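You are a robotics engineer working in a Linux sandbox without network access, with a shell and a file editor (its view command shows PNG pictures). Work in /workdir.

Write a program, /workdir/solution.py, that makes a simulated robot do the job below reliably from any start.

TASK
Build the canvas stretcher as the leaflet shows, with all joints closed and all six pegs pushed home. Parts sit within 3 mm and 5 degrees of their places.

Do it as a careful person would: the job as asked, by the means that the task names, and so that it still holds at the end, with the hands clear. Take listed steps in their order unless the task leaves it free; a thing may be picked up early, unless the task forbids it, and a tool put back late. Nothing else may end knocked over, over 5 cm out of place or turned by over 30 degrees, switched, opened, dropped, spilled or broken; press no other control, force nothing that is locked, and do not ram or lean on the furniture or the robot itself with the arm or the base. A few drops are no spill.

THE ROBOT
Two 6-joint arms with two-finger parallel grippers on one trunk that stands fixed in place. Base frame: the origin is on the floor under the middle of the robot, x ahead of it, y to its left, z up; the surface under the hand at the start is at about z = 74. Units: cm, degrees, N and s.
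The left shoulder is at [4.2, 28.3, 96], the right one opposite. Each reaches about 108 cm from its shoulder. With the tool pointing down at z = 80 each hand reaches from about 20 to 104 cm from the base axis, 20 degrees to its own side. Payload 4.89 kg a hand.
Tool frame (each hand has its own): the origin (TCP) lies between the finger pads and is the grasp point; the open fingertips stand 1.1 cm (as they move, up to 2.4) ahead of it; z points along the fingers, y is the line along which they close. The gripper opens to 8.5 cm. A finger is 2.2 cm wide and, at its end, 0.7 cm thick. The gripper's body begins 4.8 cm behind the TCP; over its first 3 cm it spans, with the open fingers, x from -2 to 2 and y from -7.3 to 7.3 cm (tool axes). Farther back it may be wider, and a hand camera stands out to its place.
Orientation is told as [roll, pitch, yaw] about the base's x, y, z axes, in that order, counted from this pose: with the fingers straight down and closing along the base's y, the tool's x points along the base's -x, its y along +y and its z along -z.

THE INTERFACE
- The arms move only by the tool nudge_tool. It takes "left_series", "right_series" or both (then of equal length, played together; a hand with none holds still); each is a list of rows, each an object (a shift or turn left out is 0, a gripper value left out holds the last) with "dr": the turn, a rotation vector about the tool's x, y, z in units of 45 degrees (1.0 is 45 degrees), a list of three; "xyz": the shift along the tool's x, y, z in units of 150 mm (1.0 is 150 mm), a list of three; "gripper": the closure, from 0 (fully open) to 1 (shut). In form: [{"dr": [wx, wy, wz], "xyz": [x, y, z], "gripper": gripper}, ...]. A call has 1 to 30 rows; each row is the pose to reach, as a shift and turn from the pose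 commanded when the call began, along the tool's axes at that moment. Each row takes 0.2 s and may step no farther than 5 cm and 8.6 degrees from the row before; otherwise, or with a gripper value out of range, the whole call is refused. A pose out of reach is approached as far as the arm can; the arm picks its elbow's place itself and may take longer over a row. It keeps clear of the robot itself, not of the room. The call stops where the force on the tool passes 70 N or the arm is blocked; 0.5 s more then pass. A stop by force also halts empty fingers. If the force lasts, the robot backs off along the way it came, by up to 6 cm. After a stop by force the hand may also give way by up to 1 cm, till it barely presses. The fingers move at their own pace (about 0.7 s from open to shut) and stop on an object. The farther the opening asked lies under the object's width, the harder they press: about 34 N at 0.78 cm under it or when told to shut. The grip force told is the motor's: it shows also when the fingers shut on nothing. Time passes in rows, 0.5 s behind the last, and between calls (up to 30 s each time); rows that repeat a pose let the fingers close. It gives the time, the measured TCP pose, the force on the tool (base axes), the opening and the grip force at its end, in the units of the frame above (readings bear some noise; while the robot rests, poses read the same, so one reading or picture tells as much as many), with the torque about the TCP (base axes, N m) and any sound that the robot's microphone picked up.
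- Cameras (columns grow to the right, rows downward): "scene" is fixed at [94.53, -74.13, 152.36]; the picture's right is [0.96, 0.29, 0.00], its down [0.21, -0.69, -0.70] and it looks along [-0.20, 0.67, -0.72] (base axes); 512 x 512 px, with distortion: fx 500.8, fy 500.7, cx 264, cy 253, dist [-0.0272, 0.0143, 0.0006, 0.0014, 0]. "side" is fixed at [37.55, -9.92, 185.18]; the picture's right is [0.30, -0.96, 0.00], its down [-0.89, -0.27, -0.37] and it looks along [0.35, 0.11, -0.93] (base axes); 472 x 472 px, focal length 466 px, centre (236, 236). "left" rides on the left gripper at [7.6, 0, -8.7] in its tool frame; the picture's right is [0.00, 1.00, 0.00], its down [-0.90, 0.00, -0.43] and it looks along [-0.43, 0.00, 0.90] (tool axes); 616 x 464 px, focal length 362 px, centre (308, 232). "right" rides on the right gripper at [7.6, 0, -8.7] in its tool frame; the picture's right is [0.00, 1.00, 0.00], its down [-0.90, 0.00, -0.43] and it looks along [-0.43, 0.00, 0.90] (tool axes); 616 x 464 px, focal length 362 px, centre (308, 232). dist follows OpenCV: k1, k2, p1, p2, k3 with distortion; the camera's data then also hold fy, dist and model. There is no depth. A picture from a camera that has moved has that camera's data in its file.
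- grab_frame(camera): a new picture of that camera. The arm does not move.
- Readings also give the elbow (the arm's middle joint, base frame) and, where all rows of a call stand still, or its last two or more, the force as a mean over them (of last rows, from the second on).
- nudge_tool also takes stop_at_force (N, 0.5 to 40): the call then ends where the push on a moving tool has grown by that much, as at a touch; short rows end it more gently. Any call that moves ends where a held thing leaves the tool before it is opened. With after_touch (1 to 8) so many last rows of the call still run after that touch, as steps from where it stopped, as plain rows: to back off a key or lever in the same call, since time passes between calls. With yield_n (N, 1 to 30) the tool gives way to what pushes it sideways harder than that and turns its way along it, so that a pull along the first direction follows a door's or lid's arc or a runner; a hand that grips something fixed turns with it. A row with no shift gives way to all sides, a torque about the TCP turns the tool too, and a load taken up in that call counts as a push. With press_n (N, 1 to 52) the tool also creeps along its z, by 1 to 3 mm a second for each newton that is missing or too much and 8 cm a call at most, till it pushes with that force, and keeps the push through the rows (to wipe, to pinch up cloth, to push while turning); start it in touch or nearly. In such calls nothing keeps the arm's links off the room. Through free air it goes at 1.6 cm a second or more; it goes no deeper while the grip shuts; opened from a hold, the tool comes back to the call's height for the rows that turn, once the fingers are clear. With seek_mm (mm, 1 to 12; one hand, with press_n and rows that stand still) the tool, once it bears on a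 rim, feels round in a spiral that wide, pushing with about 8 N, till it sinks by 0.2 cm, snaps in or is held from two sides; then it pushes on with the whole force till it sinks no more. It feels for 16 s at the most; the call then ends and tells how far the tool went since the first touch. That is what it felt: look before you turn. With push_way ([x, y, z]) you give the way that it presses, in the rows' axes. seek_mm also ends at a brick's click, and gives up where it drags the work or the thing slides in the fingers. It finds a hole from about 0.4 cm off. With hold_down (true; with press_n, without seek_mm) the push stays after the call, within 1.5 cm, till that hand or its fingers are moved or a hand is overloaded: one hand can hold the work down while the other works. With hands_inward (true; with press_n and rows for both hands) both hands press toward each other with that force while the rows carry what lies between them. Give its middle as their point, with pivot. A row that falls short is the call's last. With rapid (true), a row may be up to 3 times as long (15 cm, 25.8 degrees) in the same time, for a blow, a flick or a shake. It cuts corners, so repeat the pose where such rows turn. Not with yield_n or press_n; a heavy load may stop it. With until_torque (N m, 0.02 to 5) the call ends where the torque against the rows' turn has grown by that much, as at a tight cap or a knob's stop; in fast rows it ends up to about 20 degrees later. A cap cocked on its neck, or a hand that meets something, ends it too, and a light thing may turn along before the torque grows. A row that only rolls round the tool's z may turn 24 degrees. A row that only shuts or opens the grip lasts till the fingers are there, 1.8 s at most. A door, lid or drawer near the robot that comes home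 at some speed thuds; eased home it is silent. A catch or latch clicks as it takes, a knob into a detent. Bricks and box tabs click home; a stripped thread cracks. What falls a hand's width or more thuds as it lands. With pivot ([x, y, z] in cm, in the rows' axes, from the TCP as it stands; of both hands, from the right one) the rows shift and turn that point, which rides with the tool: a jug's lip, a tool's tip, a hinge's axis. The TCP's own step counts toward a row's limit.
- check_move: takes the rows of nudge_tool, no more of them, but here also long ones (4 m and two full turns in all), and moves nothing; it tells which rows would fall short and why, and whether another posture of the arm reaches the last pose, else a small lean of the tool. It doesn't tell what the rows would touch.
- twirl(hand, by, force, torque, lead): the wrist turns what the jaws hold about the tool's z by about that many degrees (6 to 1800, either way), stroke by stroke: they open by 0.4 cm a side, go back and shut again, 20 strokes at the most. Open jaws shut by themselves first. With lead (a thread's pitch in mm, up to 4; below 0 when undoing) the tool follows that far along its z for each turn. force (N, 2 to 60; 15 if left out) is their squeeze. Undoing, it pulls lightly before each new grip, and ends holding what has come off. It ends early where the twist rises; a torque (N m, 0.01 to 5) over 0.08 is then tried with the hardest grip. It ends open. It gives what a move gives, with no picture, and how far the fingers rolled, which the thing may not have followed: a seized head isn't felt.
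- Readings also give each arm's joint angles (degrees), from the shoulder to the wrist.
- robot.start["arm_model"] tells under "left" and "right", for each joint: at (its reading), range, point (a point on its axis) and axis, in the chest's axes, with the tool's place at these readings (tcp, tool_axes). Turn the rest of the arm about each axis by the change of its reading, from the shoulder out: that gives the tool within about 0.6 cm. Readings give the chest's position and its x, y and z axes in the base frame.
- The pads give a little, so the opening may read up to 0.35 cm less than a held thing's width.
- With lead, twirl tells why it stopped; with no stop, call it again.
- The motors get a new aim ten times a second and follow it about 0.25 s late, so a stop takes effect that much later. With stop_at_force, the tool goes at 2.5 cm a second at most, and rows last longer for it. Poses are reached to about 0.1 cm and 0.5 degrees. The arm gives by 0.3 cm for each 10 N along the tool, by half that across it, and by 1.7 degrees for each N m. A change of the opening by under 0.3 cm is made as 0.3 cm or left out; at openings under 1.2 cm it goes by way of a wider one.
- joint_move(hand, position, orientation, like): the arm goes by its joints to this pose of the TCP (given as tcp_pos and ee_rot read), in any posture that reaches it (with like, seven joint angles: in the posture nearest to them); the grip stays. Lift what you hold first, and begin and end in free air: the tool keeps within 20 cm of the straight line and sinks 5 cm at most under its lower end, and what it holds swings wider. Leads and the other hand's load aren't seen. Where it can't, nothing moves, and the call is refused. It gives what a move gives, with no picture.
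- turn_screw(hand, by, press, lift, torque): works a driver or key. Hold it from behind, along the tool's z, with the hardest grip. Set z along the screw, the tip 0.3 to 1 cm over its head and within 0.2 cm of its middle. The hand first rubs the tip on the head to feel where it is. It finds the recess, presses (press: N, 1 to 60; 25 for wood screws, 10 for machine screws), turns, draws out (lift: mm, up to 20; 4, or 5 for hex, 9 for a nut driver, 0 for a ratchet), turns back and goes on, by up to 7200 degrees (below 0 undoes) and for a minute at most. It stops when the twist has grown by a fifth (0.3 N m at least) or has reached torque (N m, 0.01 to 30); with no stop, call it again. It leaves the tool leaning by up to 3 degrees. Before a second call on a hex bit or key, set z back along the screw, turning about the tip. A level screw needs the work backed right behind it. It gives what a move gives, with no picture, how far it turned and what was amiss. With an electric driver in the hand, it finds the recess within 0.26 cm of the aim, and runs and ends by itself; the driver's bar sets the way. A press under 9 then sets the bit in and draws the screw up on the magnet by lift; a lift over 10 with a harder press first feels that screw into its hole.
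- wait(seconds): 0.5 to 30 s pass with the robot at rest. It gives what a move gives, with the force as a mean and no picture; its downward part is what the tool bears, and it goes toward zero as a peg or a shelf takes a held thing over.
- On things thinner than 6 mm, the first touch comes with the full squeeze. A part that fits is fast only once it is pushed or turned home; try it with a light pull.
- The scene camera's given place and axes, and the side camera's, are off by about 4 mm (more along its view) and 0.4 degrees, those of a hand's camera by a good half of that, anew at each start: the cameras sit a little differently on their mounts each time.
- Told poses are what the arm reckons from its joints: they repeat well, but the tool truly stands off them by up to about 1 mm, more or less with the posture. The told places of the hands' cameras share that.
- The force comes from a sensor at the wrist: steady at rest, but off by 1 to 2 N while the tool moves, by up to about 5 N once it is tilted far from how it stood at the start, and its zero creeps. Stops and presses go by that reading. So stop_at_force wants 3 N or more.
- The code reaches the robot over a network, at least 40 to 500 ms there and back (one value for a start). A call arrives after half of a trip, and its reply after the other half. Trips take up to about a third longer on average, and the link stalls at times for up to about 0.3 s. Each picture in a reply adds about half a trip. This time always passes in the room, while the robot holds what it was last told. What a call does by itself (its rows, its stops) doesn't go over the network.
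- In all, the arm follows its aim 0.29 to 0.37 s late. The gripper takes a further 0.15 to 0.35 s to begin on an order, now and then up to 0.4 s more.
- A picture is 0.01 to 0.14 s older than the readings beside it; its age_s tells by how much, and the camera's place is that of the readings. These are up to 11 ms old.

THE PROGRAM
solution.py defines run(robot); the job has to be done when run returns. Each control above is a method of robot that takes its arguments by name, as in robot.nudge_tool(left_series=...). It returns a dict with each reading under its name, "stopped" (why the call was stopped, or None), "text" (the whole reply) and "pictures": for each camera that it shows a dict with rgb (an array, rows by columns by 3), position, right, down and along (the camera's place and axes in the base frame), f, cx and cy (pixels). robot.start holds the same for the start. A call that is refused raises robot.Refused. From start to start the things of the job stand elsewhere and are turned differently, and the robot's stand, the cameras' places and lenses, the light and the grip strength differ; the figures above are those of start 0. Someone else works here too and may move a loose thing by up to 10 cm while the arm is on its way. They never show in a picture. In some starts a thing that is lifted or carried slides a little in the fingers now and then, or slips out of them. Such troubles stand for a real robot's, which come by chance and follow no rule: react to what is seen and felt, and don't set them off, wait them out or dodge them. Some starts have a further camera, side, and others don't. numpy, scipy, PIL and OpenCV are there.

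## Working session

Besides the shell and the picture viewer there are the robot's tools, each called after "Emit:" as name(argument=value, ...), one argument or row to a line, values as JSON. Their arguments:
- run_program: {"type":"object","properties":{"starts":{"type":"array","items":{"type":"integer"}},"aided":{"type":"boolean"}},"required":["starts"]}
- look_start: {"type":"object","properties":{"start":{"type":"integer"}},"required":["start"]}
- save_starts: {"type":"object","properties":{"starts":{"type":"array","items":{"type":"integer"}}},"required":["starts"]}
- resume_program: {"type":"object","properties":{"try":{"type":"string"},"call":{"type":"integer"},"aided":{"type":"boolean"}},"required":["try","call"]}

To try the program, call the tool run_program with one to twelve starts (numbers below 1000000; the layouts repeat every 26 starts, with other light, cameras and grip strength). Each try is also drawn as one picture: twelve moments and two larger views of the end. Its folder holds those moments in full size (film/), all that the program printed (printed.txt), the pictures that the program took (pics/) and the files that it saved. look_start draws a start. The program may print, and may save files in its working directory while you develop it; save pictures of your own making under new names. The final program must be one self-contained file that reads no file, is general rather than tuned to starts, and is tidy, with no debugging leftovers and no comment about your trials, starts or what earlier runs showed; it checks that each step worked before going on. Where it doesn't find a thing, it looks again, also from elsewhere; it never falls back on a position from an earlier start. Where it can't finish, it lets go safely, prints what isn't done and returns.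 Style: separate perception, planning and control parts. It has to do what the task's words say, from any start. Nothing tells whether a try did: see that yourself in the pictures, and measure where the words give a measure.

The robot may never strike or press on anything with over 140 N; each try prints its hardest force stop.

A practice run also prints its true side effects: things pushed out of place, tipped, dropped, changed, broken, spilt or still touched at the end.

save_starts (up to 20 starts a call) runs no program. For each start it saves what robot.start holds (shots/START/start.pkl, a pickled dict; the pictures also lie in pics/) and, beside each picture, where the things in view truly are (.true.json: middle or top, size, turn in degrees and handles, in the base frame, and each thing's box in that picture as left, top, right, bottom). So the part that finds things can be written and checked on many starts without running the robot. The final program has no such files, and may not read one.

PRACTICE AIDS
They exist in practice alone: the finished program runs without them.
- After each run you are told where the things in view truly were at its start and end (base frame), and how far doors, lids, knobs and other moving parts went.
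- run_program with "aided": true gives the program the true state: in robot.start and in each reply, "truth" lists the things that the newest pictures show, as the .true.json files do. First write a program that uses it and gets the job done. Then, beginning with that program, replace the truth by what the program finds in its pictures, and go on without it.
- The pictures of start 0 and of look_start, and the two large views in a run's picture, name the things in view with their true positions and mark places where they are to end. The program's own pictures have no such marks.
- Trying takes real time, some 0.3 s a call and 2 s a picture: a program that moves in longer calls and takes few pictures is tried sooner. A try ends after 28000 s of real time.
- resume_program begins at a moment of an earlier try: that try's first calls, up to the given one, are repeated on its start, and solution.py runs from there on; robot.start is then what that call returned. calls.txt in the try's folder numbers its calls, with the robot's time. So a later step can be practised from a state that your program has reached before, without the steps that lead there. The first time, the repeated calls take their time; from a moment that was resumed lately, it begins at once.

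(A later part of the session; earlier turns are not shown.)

```bash
cd /workdir && cat src/40_kinematics.py src/50_planner.py
```

```text
# ======================================================================================
# Planning: what the arms reach
# ======================================================================================

class Reach:
    """Kinematics of one arm: a turning base, two long links, and an offset wrist."""

    UPPER, FORE, SIDE, WRIST, TOOL = 42.5, 39.2, 13.4, 10.0, 24.2
    LONGEST, SHORTEST, MAX_ROLL = 81.2, 24.0, 170.0

    def __init__(self, base, side):
        self.base, self.side = np.array(base, float), side

    def _wrist(self, place, fingers):
        """The forward axis of the wrist, and the way from the base to the forearm's end."""
        wrist = place - self.TOOL * fingers - self.base
        radius = max(np.hypot(wrist[0], wrist[1]), self.SIDE + 1)
        across = level(heading(wrist) + self.side * np.degrees(np.arcsin(self.SIDE / radius)) + 90)
        forward = unit(np.cross(fingers, across))
        return forward, wrist - self.WRIST * forward + self.side * self.SIDE * across

    def roll(self, pose):
        """The angle of the last joint."""
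        forward, _ = self._wrist(pose[:3, 3], pose[:3, 2])
        front = -pose[:3, 0]
        return np.degrees(np.arctan2(np.cross(front, forward) @ pose[:3, 2], forward @ front))

    def with_roll(self, place, fingers, roll):
        """The tool pose at a place, with the fingers' direction and the last joint's angle."""
        forward, _ = self._wrist(place, fingers)
        x = -turn(fingers, -roll) @ forward
        return make_pose(place, np.c_[x, np.cross(fingers, x), fingers])

    def spare(self, pose):
        """How much stretch the arm has left at a pose; below zero where it falls short."""
        stretch = np.linalg.norm(self._wrist(pose[:3, 3], pose[:3, 2])[1])
        return min(self.LONGEST - stretch, stretch - self.SHORTEST)

    def reaches(self, *poses):
        return all(self.spare(p) >= 0 and abs(self.roll(p)) <= self.MAX_ROLL for p in poses)

    def between(self, start, goal, stride, swing):
        """Poses from start (left out) to goal on a straight line, never across the wrist's stop."""
        rolls = self.roll(start), self.roll(goal)
        distance, _ = difference(start, goal)
        lean = np.degrees(np.arccos(np.clip(start[:3, 2] @ goal[:3, 2], -1, 1)))
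        count = int(max(1, np.ceil(distance / stride), np.ceil((abs(rolls[1] - rolls[0]) + lean) / swing)))
        while True:
            poses = [self.with_roll(start[:3, 3] * (1 - t) + goal[:3, 3] * t,
                                    unit(start[:3, 2] * (1 - t) + goal[:3, 2] * t),
                                    rolls[0] * (1 - t) + rolls[1] * t)
                     for t in np.arange(1, count) / count] + [goal]
            if all(difference(a, b)[1] <= swing for a, b in zip([start] + poses, poses)):
                return poses
            count += 1 + count // 5


def tool_pose(place, yaw, tilt=0.0):
    """Fingers down at a yaw, then tilted about the closing line; above zero lifts the camera."""
    return make_pose(place, turn(UP, yaw) @ turn((0, 1, 0), tilt) @ TOOL_DOWN)


# ======================================================================================
# Planning: grasps, places and viewpoints
# ======================================================================================

Grasp = namedtuple("Grasp", "cost tool held opening width")
Transfer = namedtuple("Transfer", "arm thing grasp goal")

OPEN = 8.5
BUILDING_ZONE = 31.5


@functools.lru_cache(maxsize=None)
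def hand_points(opening):
    """Points on the fingers, the gripper's body and the camera, in the tool frame."""
    boxes = [((-half, half), (side * y0, side * y1), (z0, z1), step) for side in (-1, 1)
             for (half, y0, y1, z0, z1), step in zip(finger_boxes(opening), (0.4, 0.55, 0.8, 0.8, 1.3, 1.3))]
    boxes += [((-3.5, 3.5), (-3.5, 3.5), (-20, -10), 1.8), ((-5.3, -3), (-2.5, 2.5), (-12, -8.3), 1.3),
              ((5, 8.4), (-2.5, 2.5), (-10.4, -8.0), 1.2), ((6, 9.8), (-2.5, 2.5), (-12.5, -10.2), 1.3)]
    points = []
    for *spans, step in boxes:
        grids = [np.linspace(a, b, int(np.ceil(abs(b - a) / step)) + 1) for a, b in spans]
        box = np.stack(np.meshgrid(*grids, indexing="ij"), -1)
        skin = np.ones(box.shape[:3], bool)
        skin[1:-1, 1:-1, 1:-1] = False
        points.append(box[skin])
    return np.concatenate(points)


def body_points(shape):
    return np.r_[shape.corners, shape.edges[::2, 0]]


def room(points, things, enough=3.0):
    """The least distance from the points to the things, counted up to `enough`."""
    for thing in things if len(points) else ():
        if np.linalg.norm(points - thing.middle, axis=1).min() < np.abs(thing.shape.corners).max() + 3 + enough:
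            enough = min(enough, thing.distance(points).min())
    return enough


def by_fingertips(point, axes, width, corner=0.0):
    """The tool pose that brings the fingertips' middle, or a place `corner` along their x, to a point."""
    return make_pose(point - axes @ (corner, 0, tip_reach(width)), axes)


def bar_grasps(bar, offsets, rolls=(0, -11, 11, -17, 17)):
    """Grasps across a bar. With a roll, the closing fingers tip the bar onto one edge."""
    for offset, yaw, tilt, roll, height, opening in itertools.product(
            offsets, (0, 180), (0, -15, 15, -30, 30), rolls, (0.25, 0.6), (5.4, 4.4)):
        if roll and tilt:
            continue
        edge = make_pose((0, -np.sign(roll) * BAR_WIDTH / 2, -BAR_THICK / 2))
        rolled = bar.pose @ edge @ make_pose(axes=turn((1, 0, 0), roll)) @ inverse(edge)
        tips = np.array([offset, 0, height - BAR_THICK / 2 + 1.1 * abs(np.sin(np.radians(tilt)))])
        grip = by_fingertips(tips, tool_pose((0, 0, 0), yaw, tilt)[:3, :3], BAR_WIDTH)
        cost = 0.3 * abs(offset - offsets[0]) + abs(tilt) / 15 + 0.5 * abs(roll) + 4 * height + 1.2 * (opening < 5)
        yield Grasp(cost, rolled @ grip, inverse(grip), opening, BAR_WIDTH)


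def peg_grasp(peg, cost, point, axes, corner, width):
    tool = by_fingertips(point, axes, width, corner)
    return [Grasp(cost + extra, tool, inverse(tool) @ peg.pose, width + margin, width)
            for margin, extra in ((1.6, 0.0), (0.8, 1.5))]


def head_grasps(peg):
    """Grasps of a peg's head from its top, with the fingers ending short of the shank."""
    for yaw, tilt in itertools.product(range(0, 360, 15), (0, -12, 12, -24, 24, -36, 36)):
        axes = peg.pose[:3, :3] @ tool_pose((0, 0, 0), yaw, tilt)[:3, :3]
        sunk = 1.1 * (1 - abs(tilt) / 45) * np.tan(np.radians(abs(tilt)))
        corner = np.sign(axes[:, 0] @ -peg.pose[:3, 2]) * (1.1 - sunk / np.sin(np.radians(abs(tilt)))) if tilt else 0.0
        point = carry(peg.pose, (0, 0, PEG_LENGTH - PEG_HEAD + 0.22 + sunk))
        yield from peg_grasp(peg, abs(tilt) / 10, point, axes, corner, 2 * PEG_RADIUS)


def raising_grasps(peg):
    """Slanted grasps of a lying peg's head, from which a quarter turn stands it upright."""
    along = heading(-peg.pose[:3, 2])
    for yaw, tilt, cost in ((along + 180, 50, 0.0), (along + 180, 45, 0.5), (along, -42, 1.0)):
        axes = tool_pose((0, 0, 0), yaw, tilt)[:3, :3]
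        point = carry(peg.pose, (0, 0, PEG_LENGTH - 0.35)) - (PEG_RADIUS - 0.17) * UP
        yield from peg_grasp(peg, cost, point, axes, -1.1 * np.sign(axes[2, 0]), 2 * PEG_RADIUS)


def lifting_grasps(peg):
    """Grasps from above of a lying peg, across its head or from end to end."""
    along = heading(peg.pose[:3, 2])
    for yaw, tilt, corner in itertools.product((0, 180, 90, -90), (0, -15, 15, -30, 30), (0, -0.65, 0.65)):
        endwise = yaw % 180 != 0
        axes = tool_pose((0, 0, 0), along + yaw, tilt)[:3, :3]
        point = peg.middle if endwise else carry(peg.pose, (0, 0, PEG_LENGTH - PEG_HEAD / 2))
        point = point + (0.17 - PEG_RADIUS + 1.1 * abs(axes[2, 0]) + corner * axes[2, 0]) * UP
        if point[2] < peg.middle[2] - 0.2:
            yield from peg_grasp(peg, abs(tilt) / 10 + abs(corner) + 3 * endwise, point, axes, corner,
                                 PEG_LENGTH if endwise else 2 * PEG_RADIUS)


def shank_grasps(peg):
    """Grasps from above of a peg that stands on its head."""
    for yaw, tilt in itertools.product(range(0, 360, 15), (0, -20, 20)):
        axes = tool_pose((0, 0, 0), yaw, tilt)[:3, :3]
        point = carry(peg.pose, (0, 0, 1.35 - 1.1 * abs(axes[2, 0])))
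        yield from peg_grasp(peg, abs(tilt) / 10, point, axes, 0.0, 2 * SHANK_RADIUS)


def toppling_poses(point, yaw, cost):
    """A peg on the rim of its head, leaning so far toward a heading that it will lie down."""
    axis = -np.cos(np.radians(50)) * UP - np.sin(np.radians(50)) * level(yaw)
    pose = peg_pose(point + 0.86 * UP, axis)
    return [(cost, pose @ flat_pose(0, 0, 0, spin)) for spin in range(0, 360, 15)]


def rising_way(tool):
    """The way straight up, kept between the finger pads."""
    return unit(UP - tool[2, 1] * tool[:3, 1])


def tool_yaw(tool):
    return heading(tool[:3, 1]) - 90


def sighting(arm, point, distance, yaw, tilt=0.0, row=-8.0):
    """The tool pose whose camera has a point at a distance, `row` degrees below the picture's middle."""
    tool = tool_pose((0, 0, 0), yaw, tilt)
    spot = distance * np.array([0, np.sin(np.radians(row)), np.cos(np.radians(row))])
    return shifted(tool, point - carry(tool @ arm.mount.told, spot))


def within_reach(arm, tool):
    """The pose, drawn toward the shoulder as far as it takes to reach it, and how far that is."""
    inward = level(heading(arm.reach.base - tool[:3, 3]))
    for pull in range(0, 200):
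        if arm.reach.spare(shifted(tool, pull * inward)) > 0.5:
            return shifted(tool, pull * inward), pull
    return tool, np.inf


def calibration_poses(arm, point):
    """Views of one point under many wrist turns and from several distances."""
    poses = []
    for roll, distance, row in ((-90, 25, -20), (-140, 19, -8), (-45, 19, -8), (0, 17, 5),
                                (45, 19, -8), (140, 19, -8), (90, 25, -20), (0, 28, 10)):
        yaw = tool_yaw(arm.reach.with_roll(point, -UP, roll))
        poses.append(within_reach(arm, sighting(arm, point, distance, yaw, 0, row))[0])
    return [pose for pose in poses if arm.reach.reaches(pose)]


class Planner:
    """Chooses grasps, places and viewpoints that the arms reach without touching anything else."""

    def __init__(self, scene):
        self.scene = scene
        self.variety = 0.0
        self.dice = np.random.default_rng(0)

    def trespass(self, points):
        """How far points reach into the space kept for the leaflet, or beyond the board's end."""
        x, y, z = self.scene.on_site(points).T
        leaflet = np.minimum(x - 20.0 - 0.45 * (z - TABLE_Z), np.minimum(y + 2, 104 - z))
        return max(0.0, leaflet.max(), y.max() - 88)

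    def safe_height(self, *without):
        return 1.3 + max([RACK_Z + PEG_HEAD] + [carry(t.pose, t.shape.corners)[:, 2].max() for t in self.scene.things(*without)])

    def hand_cost(self, arm, tool, openings, *without):
        """What speaks against having the hand at a pose; inf where it cannot be there."""
        if not arm.reach.reaches(tool):
            return np.inf
        points = carry(tool, np.concatenate([hand_points(round(opening, 1)) for opening in openings]))
        low = points[points[:, 2] < TABLE_Z + 8]
        if len(low) and min(low[:, 2].min() - TABLE_Z, self.scene.board.distance(low).min()) < 0.1:
            return np.inf
        free = room(low, self.scene.things(*without), 1.0)
        if free < 0.14:
            return np.inf
        return (4 * (1 - free) + 3 * self.trespass(points) + max(0.0, 1.5 - arm.reach.spare(tool))
                + max(0.0, abs(arm.reach.roll(tool)) - 140) / 30)

    def usable(self, arm, thing, grasps, most=40):
        """The grasps that an arm can take, the best first."""
        found = []
        grasps = [grasp._replace(cost=grasp.cost + self.variety * self.dice.random()) for grasp in grasps]
        for grasp in sorted(grasps, key=lambda g: g.cost):
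            if len(found) >= most and grasp.cost > found[most - 1].cost:
                break
            cost = self.hand_cost(arm, grasp.tool, (grasp.opening, grasp.width), thing)
            if cost < np.inf and arm.reach.reaches(shifted(grasp.tool, 6 * UP)):
                cost += abs(arm.reach.roll(grasp.tool) - arm.reach.roll(arm.pose)) / 150
                found = sorted(found + [grasp._replace(cost=grasp.cost + cost)], key=lambda g: g.cost)
        return found

    def transfer(self, arm, thing, grasps, goals, sliding=False):
        """The best pair of a grasp and one of the (cost, pose) goals, or None."""
        best, lowest = None, np.inf
        grasps = self.usable(arm, thing, grasps, 120)
        for goal_cost, goal in sorted(goals, key=lambda goal: goal[0]):
            for grasp in grasps:
                if goal_cost + grasp.cost >= lowest:
                    break
                tool = goal @ inverse(grasp.held)
                if not arm.reach.reaches(shifted(tool, 6 * UP)):
                    continue
                turning = abs(arm.reach.roll(tool) - arm.reach.roll(grasp.tool))
                cost = goal_cost + grasp.cost + turning / 100
                cost += self.hand_cost(arm, tool, (grasp.opening, grasp.width), thing)
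                if sliding and cost < lowest:
                    way = arm.reach.between(grasp.tool, tool, 1.5, 10.0)
                    cost += max(self.hand_cost(arm, pose, (grasp.width,), thing) for pose in way)
                    cost += np.inf if turning > 120 else 0
                if cost < lowest:
                    best, lowest = Transfer(arm, thing, grasp, goal), cost
        return best

    def bar_places(self, bar, taker=None):
        """Free places for a bar as (cost, pose): where `taker` gets it, or out of the building zone."""
        places, others = [], self.scene.things(bar)
        for x, y, yaw in itertools.product(range(-12, 13, 3), range(8, 70, 2), (0, 45, 90, 135)):
            pose = self.scene.site @ flat_pose(x, y, BAR_Z, yaw)
            across, along, _ = self.scene.on_site(carry(pose, bar.shape.corners)).T
            if across.max() > 17 or across.min() < -20 or along.max() > 78:
                continue
            if taker is None and along.min() < BUILDING_ZONE + 1:
                continue
            if taker is not None and taker.reach.spare(tool_pose(pose[:3, 3] + 8 * UP, 0)) < 1.5:
                continue
            free = room(carry(pose, body_points(bar.shape)), others)
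            if free > 1.2:
                cost = 1.5 * (3 - free) + np.linalg.norm(pose[:3, 3] - bar.middle) / 20 + max(0.0, -across.min() - 15) / 3
                cost += y / 10 if taker is None else 0
                places += [(cost, pose), (cost, pose @ flat_pose(0, 0, 0, 180))]
        return places

    def peg_places(self, arm, peg):
        """Open places on the board as (cost, point), well within an arm's reach."""
        places, others = [], self.scene.things(peg)
        for x, y in itertools.product(range(-9, 10, 3), range(5, 68, 3)):
            point = carry(self.scene.site, (x, y, BOARD_Z))
            free = room(point[None] + UP, others, 6.0)
            if free > 2.8 and arm.reach.spare(tool_pose(point + 10 * UP, 0)) > 1:
                places.append((6 - free + abs(x) / 6 + np.linalg.norm(point - peg.middle) / 25, point))
        return sorted(places, key=lambda place: place[0])[:25]

    def viewpoint(self, arm, point, distance, yaw, row=-8.0, avoid=None):
        """The reachable pose nearest to the wanted sighting of a point, or None.

        With `avoid`, a camera place, the point is to be seen from quite another side.
        """
        options = []
        for turned, tilt, lower, farther in itertools.product(
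                range(-180, 180, 30), (0, -15, 15, -30, 30), (0, 10), (0, 5)):
            tool = sighting(arm, point, distance + farther, yaw + turned, tilt, row + lower)
            cost = abs(turned) / 60 + abs(tilt) / 8 + lower / 5 + farther / 4
            if avoid is not None:
                apart = unit(carry(tool, arm.mount.told[:3, 3]) - point) @ unit(avoid - point)
                cost += max(0.0, 35 - np.degrees(np.arccos(np.clip(apart, -1, 1)))) / 2
            options.append((cost, tool))
        best, lowest, floor = None, np.inf, self.safe_height()
        for cost, tool in sorted(options, key=lambda option: option[0]):
            if cost >= lowest:
                break
            points = carry(tool, hand_points(OPEN))
            if arm.reach.reaches(tool) and points[:, 2].min() > floor:
                cost += 3 * self.trespass(points)
                if cost < lowest:
                    best, lowest = tool, cost
        return best

    def survey_poses(self, builder, helper):
        """Views from high above that cover the board twice over, as (arm, pose)."""
        site, views = self.scene.site, []
        for y, way in ((-3, -90), (11, -90), (24, -90), (37, -90), (14, 90), (30, 90), (42, 90), (54, 90), (66, 90), (58, -90)):
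            point, yaw = carry(site, (0, y, BAR_Z)), heading(site[:3, 0]) + way
            options = [(arm, *within_reach(arm, sighting(arm, point, 35, yaw, 0, -12))) for arm in (builder, helper)]
            arm, pose, _ = min(options, key=lambda option: option[2] + 3 * (option[0] is helper))
            if arm.reach.reaches(pose):
                views.append((arm, pose))
        return sorted(views, key=lambda view: view[0] is builder)

    def resting_pose(self, arm):
        """A pose drawn back toward the shoulder, as far from the board's middle as the room allows."""
        poses = [arm.reach.with_roll(arm.reach.base + 44 * level(arm.first_heading + more) + 10 * UP, -UP, 0.0)
                 for more in arm.reach.side * np.arange(0, 26, 5)]
        roomy = [pose for pose in poses if -25 < self.scene.on_site(pose[:3, 3])[1] < 74]
        return (roomy or poses[:1])[-1]
```

```bash
cd /workdir && cat src/60_arm.py src/70_worker.py
```

```text
# ======================================================================================
# Control: the arms
# ======================================================================================

class Trouble(Exception):
    """A step did not go as planned."""


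class Station:
    """The robot's latest readings, and its cameras."""

    def __init__(self, robot):
        self.robot = robot
        self.readings = robot.start
        self.gains = {name: white_balance(p["rgb"]) for name, p in robot.start["pictures"].items()}
        self.arms = {name: Arm(self, name) for name in ("left", "right")}

    def picture(self, camera):
        return self.robot.grab_frame(camera=camera)["pictures"][camera]

    def fixed_view(self, camera):
        return View(self.picture(camera), self.gains[camera])


class Arm:
    """One arm: its readings, its moves and its camera."""

    def __init__(self, station, name):
        self.station, self.name = station, name
        start = station.robot.start
        base = np.add(start["chest position"], start["arm_model"][name]["point"][0])
        self.reach = Reach(base, 1 if name == "left" else -1)
        self.mount = Mount(inverse(self.pose) @ told_camera_pose(start["pictures"][name]))
        self.first_heading = heading(self.pose[:3, 3] - base)
        self.aim = self.pose

    def _reading(self, key):
        return self.station.readings[f"{self.name}_{key}"]

    @property
    def pose(self):
        axes = Rotation.from_euler("xyz", self._reading("ee_rot"), degrees=True).as_matrix()
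        return make_pose(self._reading("tcp_pos"), axes @ TOOL_DOWN)

    @property
    def force(self):
        return np.array(self._reading("force"), float)

    @property
    def opening(self):
        return float(self._reading("width"))

    def view(self, picture=None):
        picture = picture or self.station.picture(self.name)
        return View(picture, self.station.gains[self.name], self.mount, self.pose, self.opening)

    def _play(self, poses, opening=None, **options):
        """Sends one call of rows. Returns whether a force or a limit ended it early."""
        rows = []
        for pose in poses:
            twist = to_twist(inverse(self.aim) @ pose)
            rows.append({"xyz": (twist[:3] / 15).tolist(), "dr": (twist[3:] / 45).tolist()})
            if opening is not None:
                rows[-1]["gripper"] = float(np.clip(1 - opening / OPEN, 0, 1))
        reply = self.station.robot.nudge_tool(**{f"{self.name}_series": rows}, **options)
        self.station.readings = reply
        ended = bool(reply["stopped"]) or "as far as the arm can" in reply["text"]
        self.aim = self.pose if ended else poses[-1]
        if "left the tool" in (reply["stopped"] or ""):
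            raise Trouble(f"the {self.name} hand lost what it held")
        return ended

    def follow(self, poses, opening=None, **options):
        """Plays any number of rows; returns whether they ended early."""
        return any(self._play(poses[i:i + 30], opening, **options) for i in range(0, len(poses), 30))

    def move(self, *goals, opening=None, stride=4.0, swing=8.0):
        """Goes through free air by way of the goals."""
        poses, last = [], self.aim
        for goal in goals:
            poses += self.reach.between(last, goal, stride, swing)
            last = goal
        if self.follow(poses + [last], opening):
            raise Trouble(f"the {self.name} arm was stopped on its way: {self.station.readings['stopped']}")
        self.aim = self.pose

    def settle(self, goal, point=(0, 0, 0), within=0.03):
        """Goes to a pose and corrects until a point that rides with the tool is where it should be."""
        for _ in range(4):
            self.move(goal, stride=2.0)
            miss = np.linalg.norm(carry(self.pose, point) - carry(goal, point))
            if miss < within and difference(self.pose, goal)[1] < 0.15:
                break

    def feel(self, goal, force, stride=0.3):
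        """Goes slowly toward a goal; returns whether it met something on the way."""
        return self.follow(self.reach.between(self.aim, goal, stride, 10 * stride) + [goal], stop_at_force=force)

    def press(self, force):
        """Pushes straight down with a force; returns the pose that it came to."""
        self._play([self.aim] * 10, press_n=force, push_way=(-UP @ self.aim[:3, :3]).tolist())
        self.aim = self.pose
        return self.pose

    def grip(self, opening):
        self._play([self.aim] * 5, opening)


# ======================================================================================
# Control: looking, taking and putting down
# ======================================================================================

class Worker:
    """Uses one arm at a time to look at things and to move them."""

    def __init__(self, robot):
        self.station = Station(robot)
        self.scene = self.planner = self.builder = self.helper = None
        self.active = None
        self.resting = set()
        self.load = self.held = None

    @property
    def arms(self):
        return [arm for arm in (self.builder, self.helper) if arm.mount.calibrated]

    # ---- moving through free air

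    def travel(self, arm, *goals, opening=None):
        """Goes up until hand and load are above everything, then to the goals, keeping above it."""
        self.take_turn(arm)
        self._fly(arm, goals, opening)

    def _fly(self, arm, goals, opening=None):
        body = np.r_[hand_points(0.0), hand_points(OPEN)]
        floor, stride, swing = TABLE_Z + 7, 4.0, 8.0
        if self.scene is not None:
            floor = self.planner.safe_height()
        if self.load is not None:
            thing = self.load.thing
            body = np.r_[hand_points(round(self.load.grasp.width, 1)), carry(self.held, thing.shape.corners)]
            floor, stride, swing = self.planner.safe_height(thing) + 0.7 * (thing.shape is not PEG), 2.5, 6.0

        def raised(pose):
            return shifted(pose, max(0.0, floor - carry(pose, body)[:, 2].min()) * UP)

        if raised(arm.aim)[2, 3] > arm.aim[2, 3] + 0.5:
            arm.move(raised(arm.aim), stride=1.5)
        way = [arm.aim]
        for goal in goals:
            way += [raised(pose) for pose in arm.reach.between(way[-1], raised(goal), stride, swing)]
        if goals:
            arm.move(*way[1:], opening=opening, stride=4.8, swing=8.4)

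    def take_turn(self, arm):
        """Makes an arm the working one, after drawing the other back."""
        for other in self.station.arms.values():
            if other is not arm and self.scene is not None:
                self.rest(other)
        self.resting.discard(arm)
        self.active = arm

    def rest(self, arm):
        if arm not in self.resting:
            self.active = arm
            self._fly(arm, [shifted(arm.aim, max(0.0, 90 - arm.aim[2, 3]) * UP), self.planner.resting_pose(arm)])
            self.resting.add(arm)

    # ---- looking

    def set_up(self):
        """Finds the rack, picks the arm that builds there, and measures its camera."""
        for rack in self._rack_candidates():
            arms = sorted(self.station.arms.values(), key=lambda arm: np.linalg.norm(arm.reach.base - rack.middle))
            arm = arms[0]
            yaw = tool_yaw(arm.reach.with_roll(rack.middle, -UP, 0.0))
            self.travel(arm, within_reach(arm, sighting(arm, rack.middle, 34, yaw))[0], opening=OPEN)
            view = arm.view()
            score, rack = find_rack(view)
            if score > 0.2:
                rack = fit_thing(rack, [view], reaches=COARSE)[0]
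                self.builder, self.helper = arms
                self.scene = Scene(Thing(RACK, toward_board(rack, view)))
                self.planner = Planner(self.scene)
                if self.calibrate(arm, self.scene.rack):
                    return
                self.scene = None
        raise Trouble("the peg rack was not found")

    def _rack_candidates(self):
        """Likely places of the rack: first from the start's pictures, then from a sweep of each hand."""
        station = self.station
        pictures = station.robot.start["pictures"]
        views = [View(pictures[name], station.gains[name]) for name in pictures if name not in station.arms]
        views += [arm.view(pictures[name]) for name, arm in station.arms.items()]
        doubtful = []
        for view in views:
            score, rack = find_rack(view)
            if score > 0.4:
                yield rack
            elif score > 0.15:
                doubtful.append((score, rack))
        yield from (rack for _, rack in sorted(doubtful, key=lambda pair: -pair[0]))
        for arm in station.arms.values():
            for more in (0, -15, 15):
                place = arm.reach.base + 66 * level(arm.first_heading + more) + 14 * UP
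                self.travel(arm, arm.reach.with_roll(place, -UP, 0.0), opening=OPEN)
                score, rack = find_rack(arm.view())
                if score > 0.15:
                    yield rack

    def calibrate(self, arm, target):
        views = []
        for pose in calibration_poses(arm, target.middle):
            self.travel(arm, pose, opening=OPEN)
            views.append(arm.view())
        fitted, share = calibrate_mount(arm.mount, views, target, self.scene.things(target))
        arm.mount.calibrated = share > 0.65
        if arm.mount.calibrated:
            target.pose = laid_flat(fitted, RACK_Z).pose if target.shape is RACK else fitted.pose
        else:
            arm.mount.correction = np.eye(4)
        return arm.mount.calibrated

    def survey(self):
        """Looks over the whole board and finds every part anew."""
        scene, views = self.scene, {self.builder: [], self.helper: []}
        for arm, pose in self.planner.survey_poses(self.builder, self.helper):
            self.travel(arm, shifted(pose, self.planner.variety * self.planner.dice.uniform(-1, 0, 3)), opening=OPEN)
            views[arm].append(arm.view())
        every = views[self.builder] + views[self.helper]
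        rack, share, _ = fit_thing(scene.rack, views[self.builder], reaches=COARSE)
        if share < 0.5:
            view, (_, rack) = max(((view, find_rack(view)) for view in views[self.builder]), key=lambda pair: pair[1][0])
            rack = fit_thing(Thing(RACK, facing(rack, scene.site[:3, 0])), [view], reaches=COARSE)[0]
        scene.rack.pose = rack.pose
        found = find_bars(every, scene.board)
        if min(score for score, _ in found) < 0.5:
            raise Trouble("not all five bars were found")
        scene.bars = [bar for _, bar in found]
        scene.pegs = [peg for _, peg in find_pegs(every, scene.board, [scene.board] + scene.solids())]
        if views[self.helper] and not self.helper.mount.calibrated:
            targets = sorted(scene.bars, key=lambda bar: abs(scene.on_site(bar.middle)[0]) / 4
                             - min(8.0, self.helper.reach.spare(tool_pose(bar.middle + 12 * UP, 0))))
            any(self.calibrate(self.helper, bar) for bar in targets[:2])
        for bar in scene.bars:
            fits = [fit_bar(bar, near, scene.things(bar), COARSE) for arm in views
                    if (near := [view for view in views[arm] if 0 < view.depth(bar.middle) < 50])]
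            if fits:
                bar.pose = max(fits, key=lambda fit: fit[1] * fit[2])[0].pose
        scene.pegs = [peg for _, peg in find_pegs(every, scene.board, [scene.board] + scene.solids())]

    def look(self, arm, point, distance, yaw, row=-8.0, avoid=None):
        pose = self.planner.viewpoint(arm, point, distance, yaw, row, avoid)
        if pose is None:
            raise Trouble(f"the {arm.name} hand cannot get a view of {np.round(point, 1)}")
        self.travel(arm, pose, opening=OPEN)
        return arm.view()

    def expect(self, view):
        if not self.scene.agrees_with(view):
            raise Trouble("things are not where they were")

    def refit(self, views, *things, reaches=(0.8, 0.4, 0.2, 0.1), spread=ON_LEVEL):
        """Updates things that lie flat from new views."""
        for thing in things:
            start = laid_flat(thing, RACK_Z if thing.shape is RACK else BAR_Z)
            fitted, share, hits = fit_thing(start, views, self.scene.things(thing), spread, reaches)
            if share < 0.5 or hits < 12:
                raise Trouble(f"a {thing.shape.name} is not seen where it should be")
            thing.pose = fitted.pose

    def inspect(self, arm, thing, yaw):
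        """Takes a close look at a bar or a peg and updates its pose."""
        scene = self.scene
        if thing.shape is PEG:
            views = [self.look(arm, thing.middle, 18, yaw, 5)]
            if not any(scene.peg_in(hole) is thing for hole in scene.rack.holes):
                views.append(self.look(arm, thing.middle, 18, yaw, 5, views[0].pose[:3, 3]))
            _, guess = match_peg(thing.head, views, [scene.board] + scene.solids(), [p for p in scene.pegs if p is not thing])
            fitted, share, _ = fit_peg(guess, views, scene.things(thing)) if guess else (None, 0.0, 0)
        else:
            distance = 27 if thing.shape is LONG else 23
            views = [self.look(arm, thing.middle, distance, yaw, -3)]
            fitted, share, _ = fit_bar(thing, views, scene.things(thing), COARSE)
            if share < 0.75 or not is_flat(fitted):
                views.append(self.look(arm, thing.middle, distance, yaw, -3, views[0].pose[:3, 3]))
                fitted, share, _ = fit_bar(thing, views, scene.things(thing), COARSE)
        if share < 0.5:
            raise Trouble(f"a {thing.shape.name} is not seen where it should be")
        thing.pose = fitted.pose
        self.expect(views[-1])

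    # ---- taking and putting down

    def take(self, transfer):
        """Closes the hand on a thing where it lies."""
        arm, thing, grasp, _ = transfer
        above = shifted(grasp.tool, 2.5 * rising_way(grasp.tool))
        self.travel(arm, above, opening=grasp.opening)
        arm.settle(arm.aim @ inverse(arm.aim) @ shifted(above, (arm.aim[2, 3] - above[2, 3]) * UP), within=0.05)
        if arm.feel(above, 6, 0.5) or arm.feel(shifted(grasp.tool, 0.1 * UP), 6):
            raise Trouble(f"the fingers met something on their way to a {thing.shape.name}")
        arm.settle(grasp.tool, (0, 0, 2))
        arm.grip(max(0.0, grasp.width - 1.2))
        if not -0.45 < arm.opening - grasp.width < 0.2:
            raise Trouble(f"the grip on a {thing.shape.name} failed")
        self.load, self.held = transfer, grasp.held

    def lift_to(self, goal):
        """Carries the load to above a pose, turning a bar where it has room to turn."""
        arm, tool = self.load.arm, goal @ inverse(self.held)
        if self.load.thing.shape is PEG:
            return self.travel(arm, tool)
        start, site = arm.aim, self.scene.site
        body = carry(self.held, self.load.thing.shape.corners)

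        def inward(pose):
            return shifted(pose, -max(0.0, self.scene.on_site(pose[:3, 3])[0]) * site[:3, 0])

        def cost(way):
            poses = [p for a, b in zip([start] + way, way) for p in arm.reach.between(a, b, 5.0, 15.0)]
            return max(self.planner.trespass(carry(shifted(p, 4 * UP), body)) for p in poses) + 0.01 * len(poses)

        self.travel(arm, *min(([tool], [inward(start), inward(tool), tool]), key=cost))

    def put_down(self, goal):
        """Carries the load to a pose, lowers it until it is borne, and lets go."""
        self.lift_to(goal)
        arm, tool = self.load.arm, goal @ inverse(self.held)
        arm.settle(shifted(tool, (arm.aim[2, 3] - tool[2, 3]) * UP), within=0.05)
        if not arm.feel(shifted(tool, 0.5 * UP), 5, 0.4):
            arm.feel(shifted(tool, -0.05 * UP), 4, 0.1)
        early = arm.pose[2, 3] - tool[2, 3]
        self.release()
        if early > 1.0:
            raise Trouble("the load met something before it was down")

    def release(self):
        arm, thing, grasp, _ = self.load
        thing.pose = arm.pose @ self.held
        self.load = None
        arm.grip(grasp.opening)
        arm.move(shifted(arm.aim, 2.5 * rising_way(arm.aim)), stride=0.8)

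    def relocate(self, thing, plan):
        """Moves a thing as `plan()` says, which is asked again after a close look. False if it has no way."""
        transfer = plan()
        if transfer is None:
            return False
        self.inspect(transfer.arm, thing, tool_yaw(transfer.grasp.tool))
        transfer = plan()
        if transfer is None:
            raise Trouble(f"a {thing.shape.name} cannot be taken as it lies")
        self.take(transfer)
        self.put_down(transfer.goal)
        return True

    def recover(self):
        """After trouble: puts down whatever is in the hand, and lifts the hand clear."""
        arm = self.active
        if arm is None:
            return
        arm.grip(None)
        if self.load is not None and abs(arm.opening - self.load.grasp.width) < 0.6:
            home = self.load.grasp.tool @ self.load.grasp.held
            if carry(arm.pose @ self.held, self.load.thing.shape.corners)[:, 2].min() > BOARD_Z + 0.5:
                with contextlib.suppress(Trouble):
                    self.put_down(home)
            if self.load is not None:
                with contextlib.suppress(Trouble):
                    arm.feel(shifted(arm.aim, (home[2, 3] - (arm.pose @ self.held)[2, 3]) * UP), 4, 0.2)
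        self.load = None
        arm.grip(min(OPEN, arm.opening + 1.0))
        self._fly(arm, [])
```

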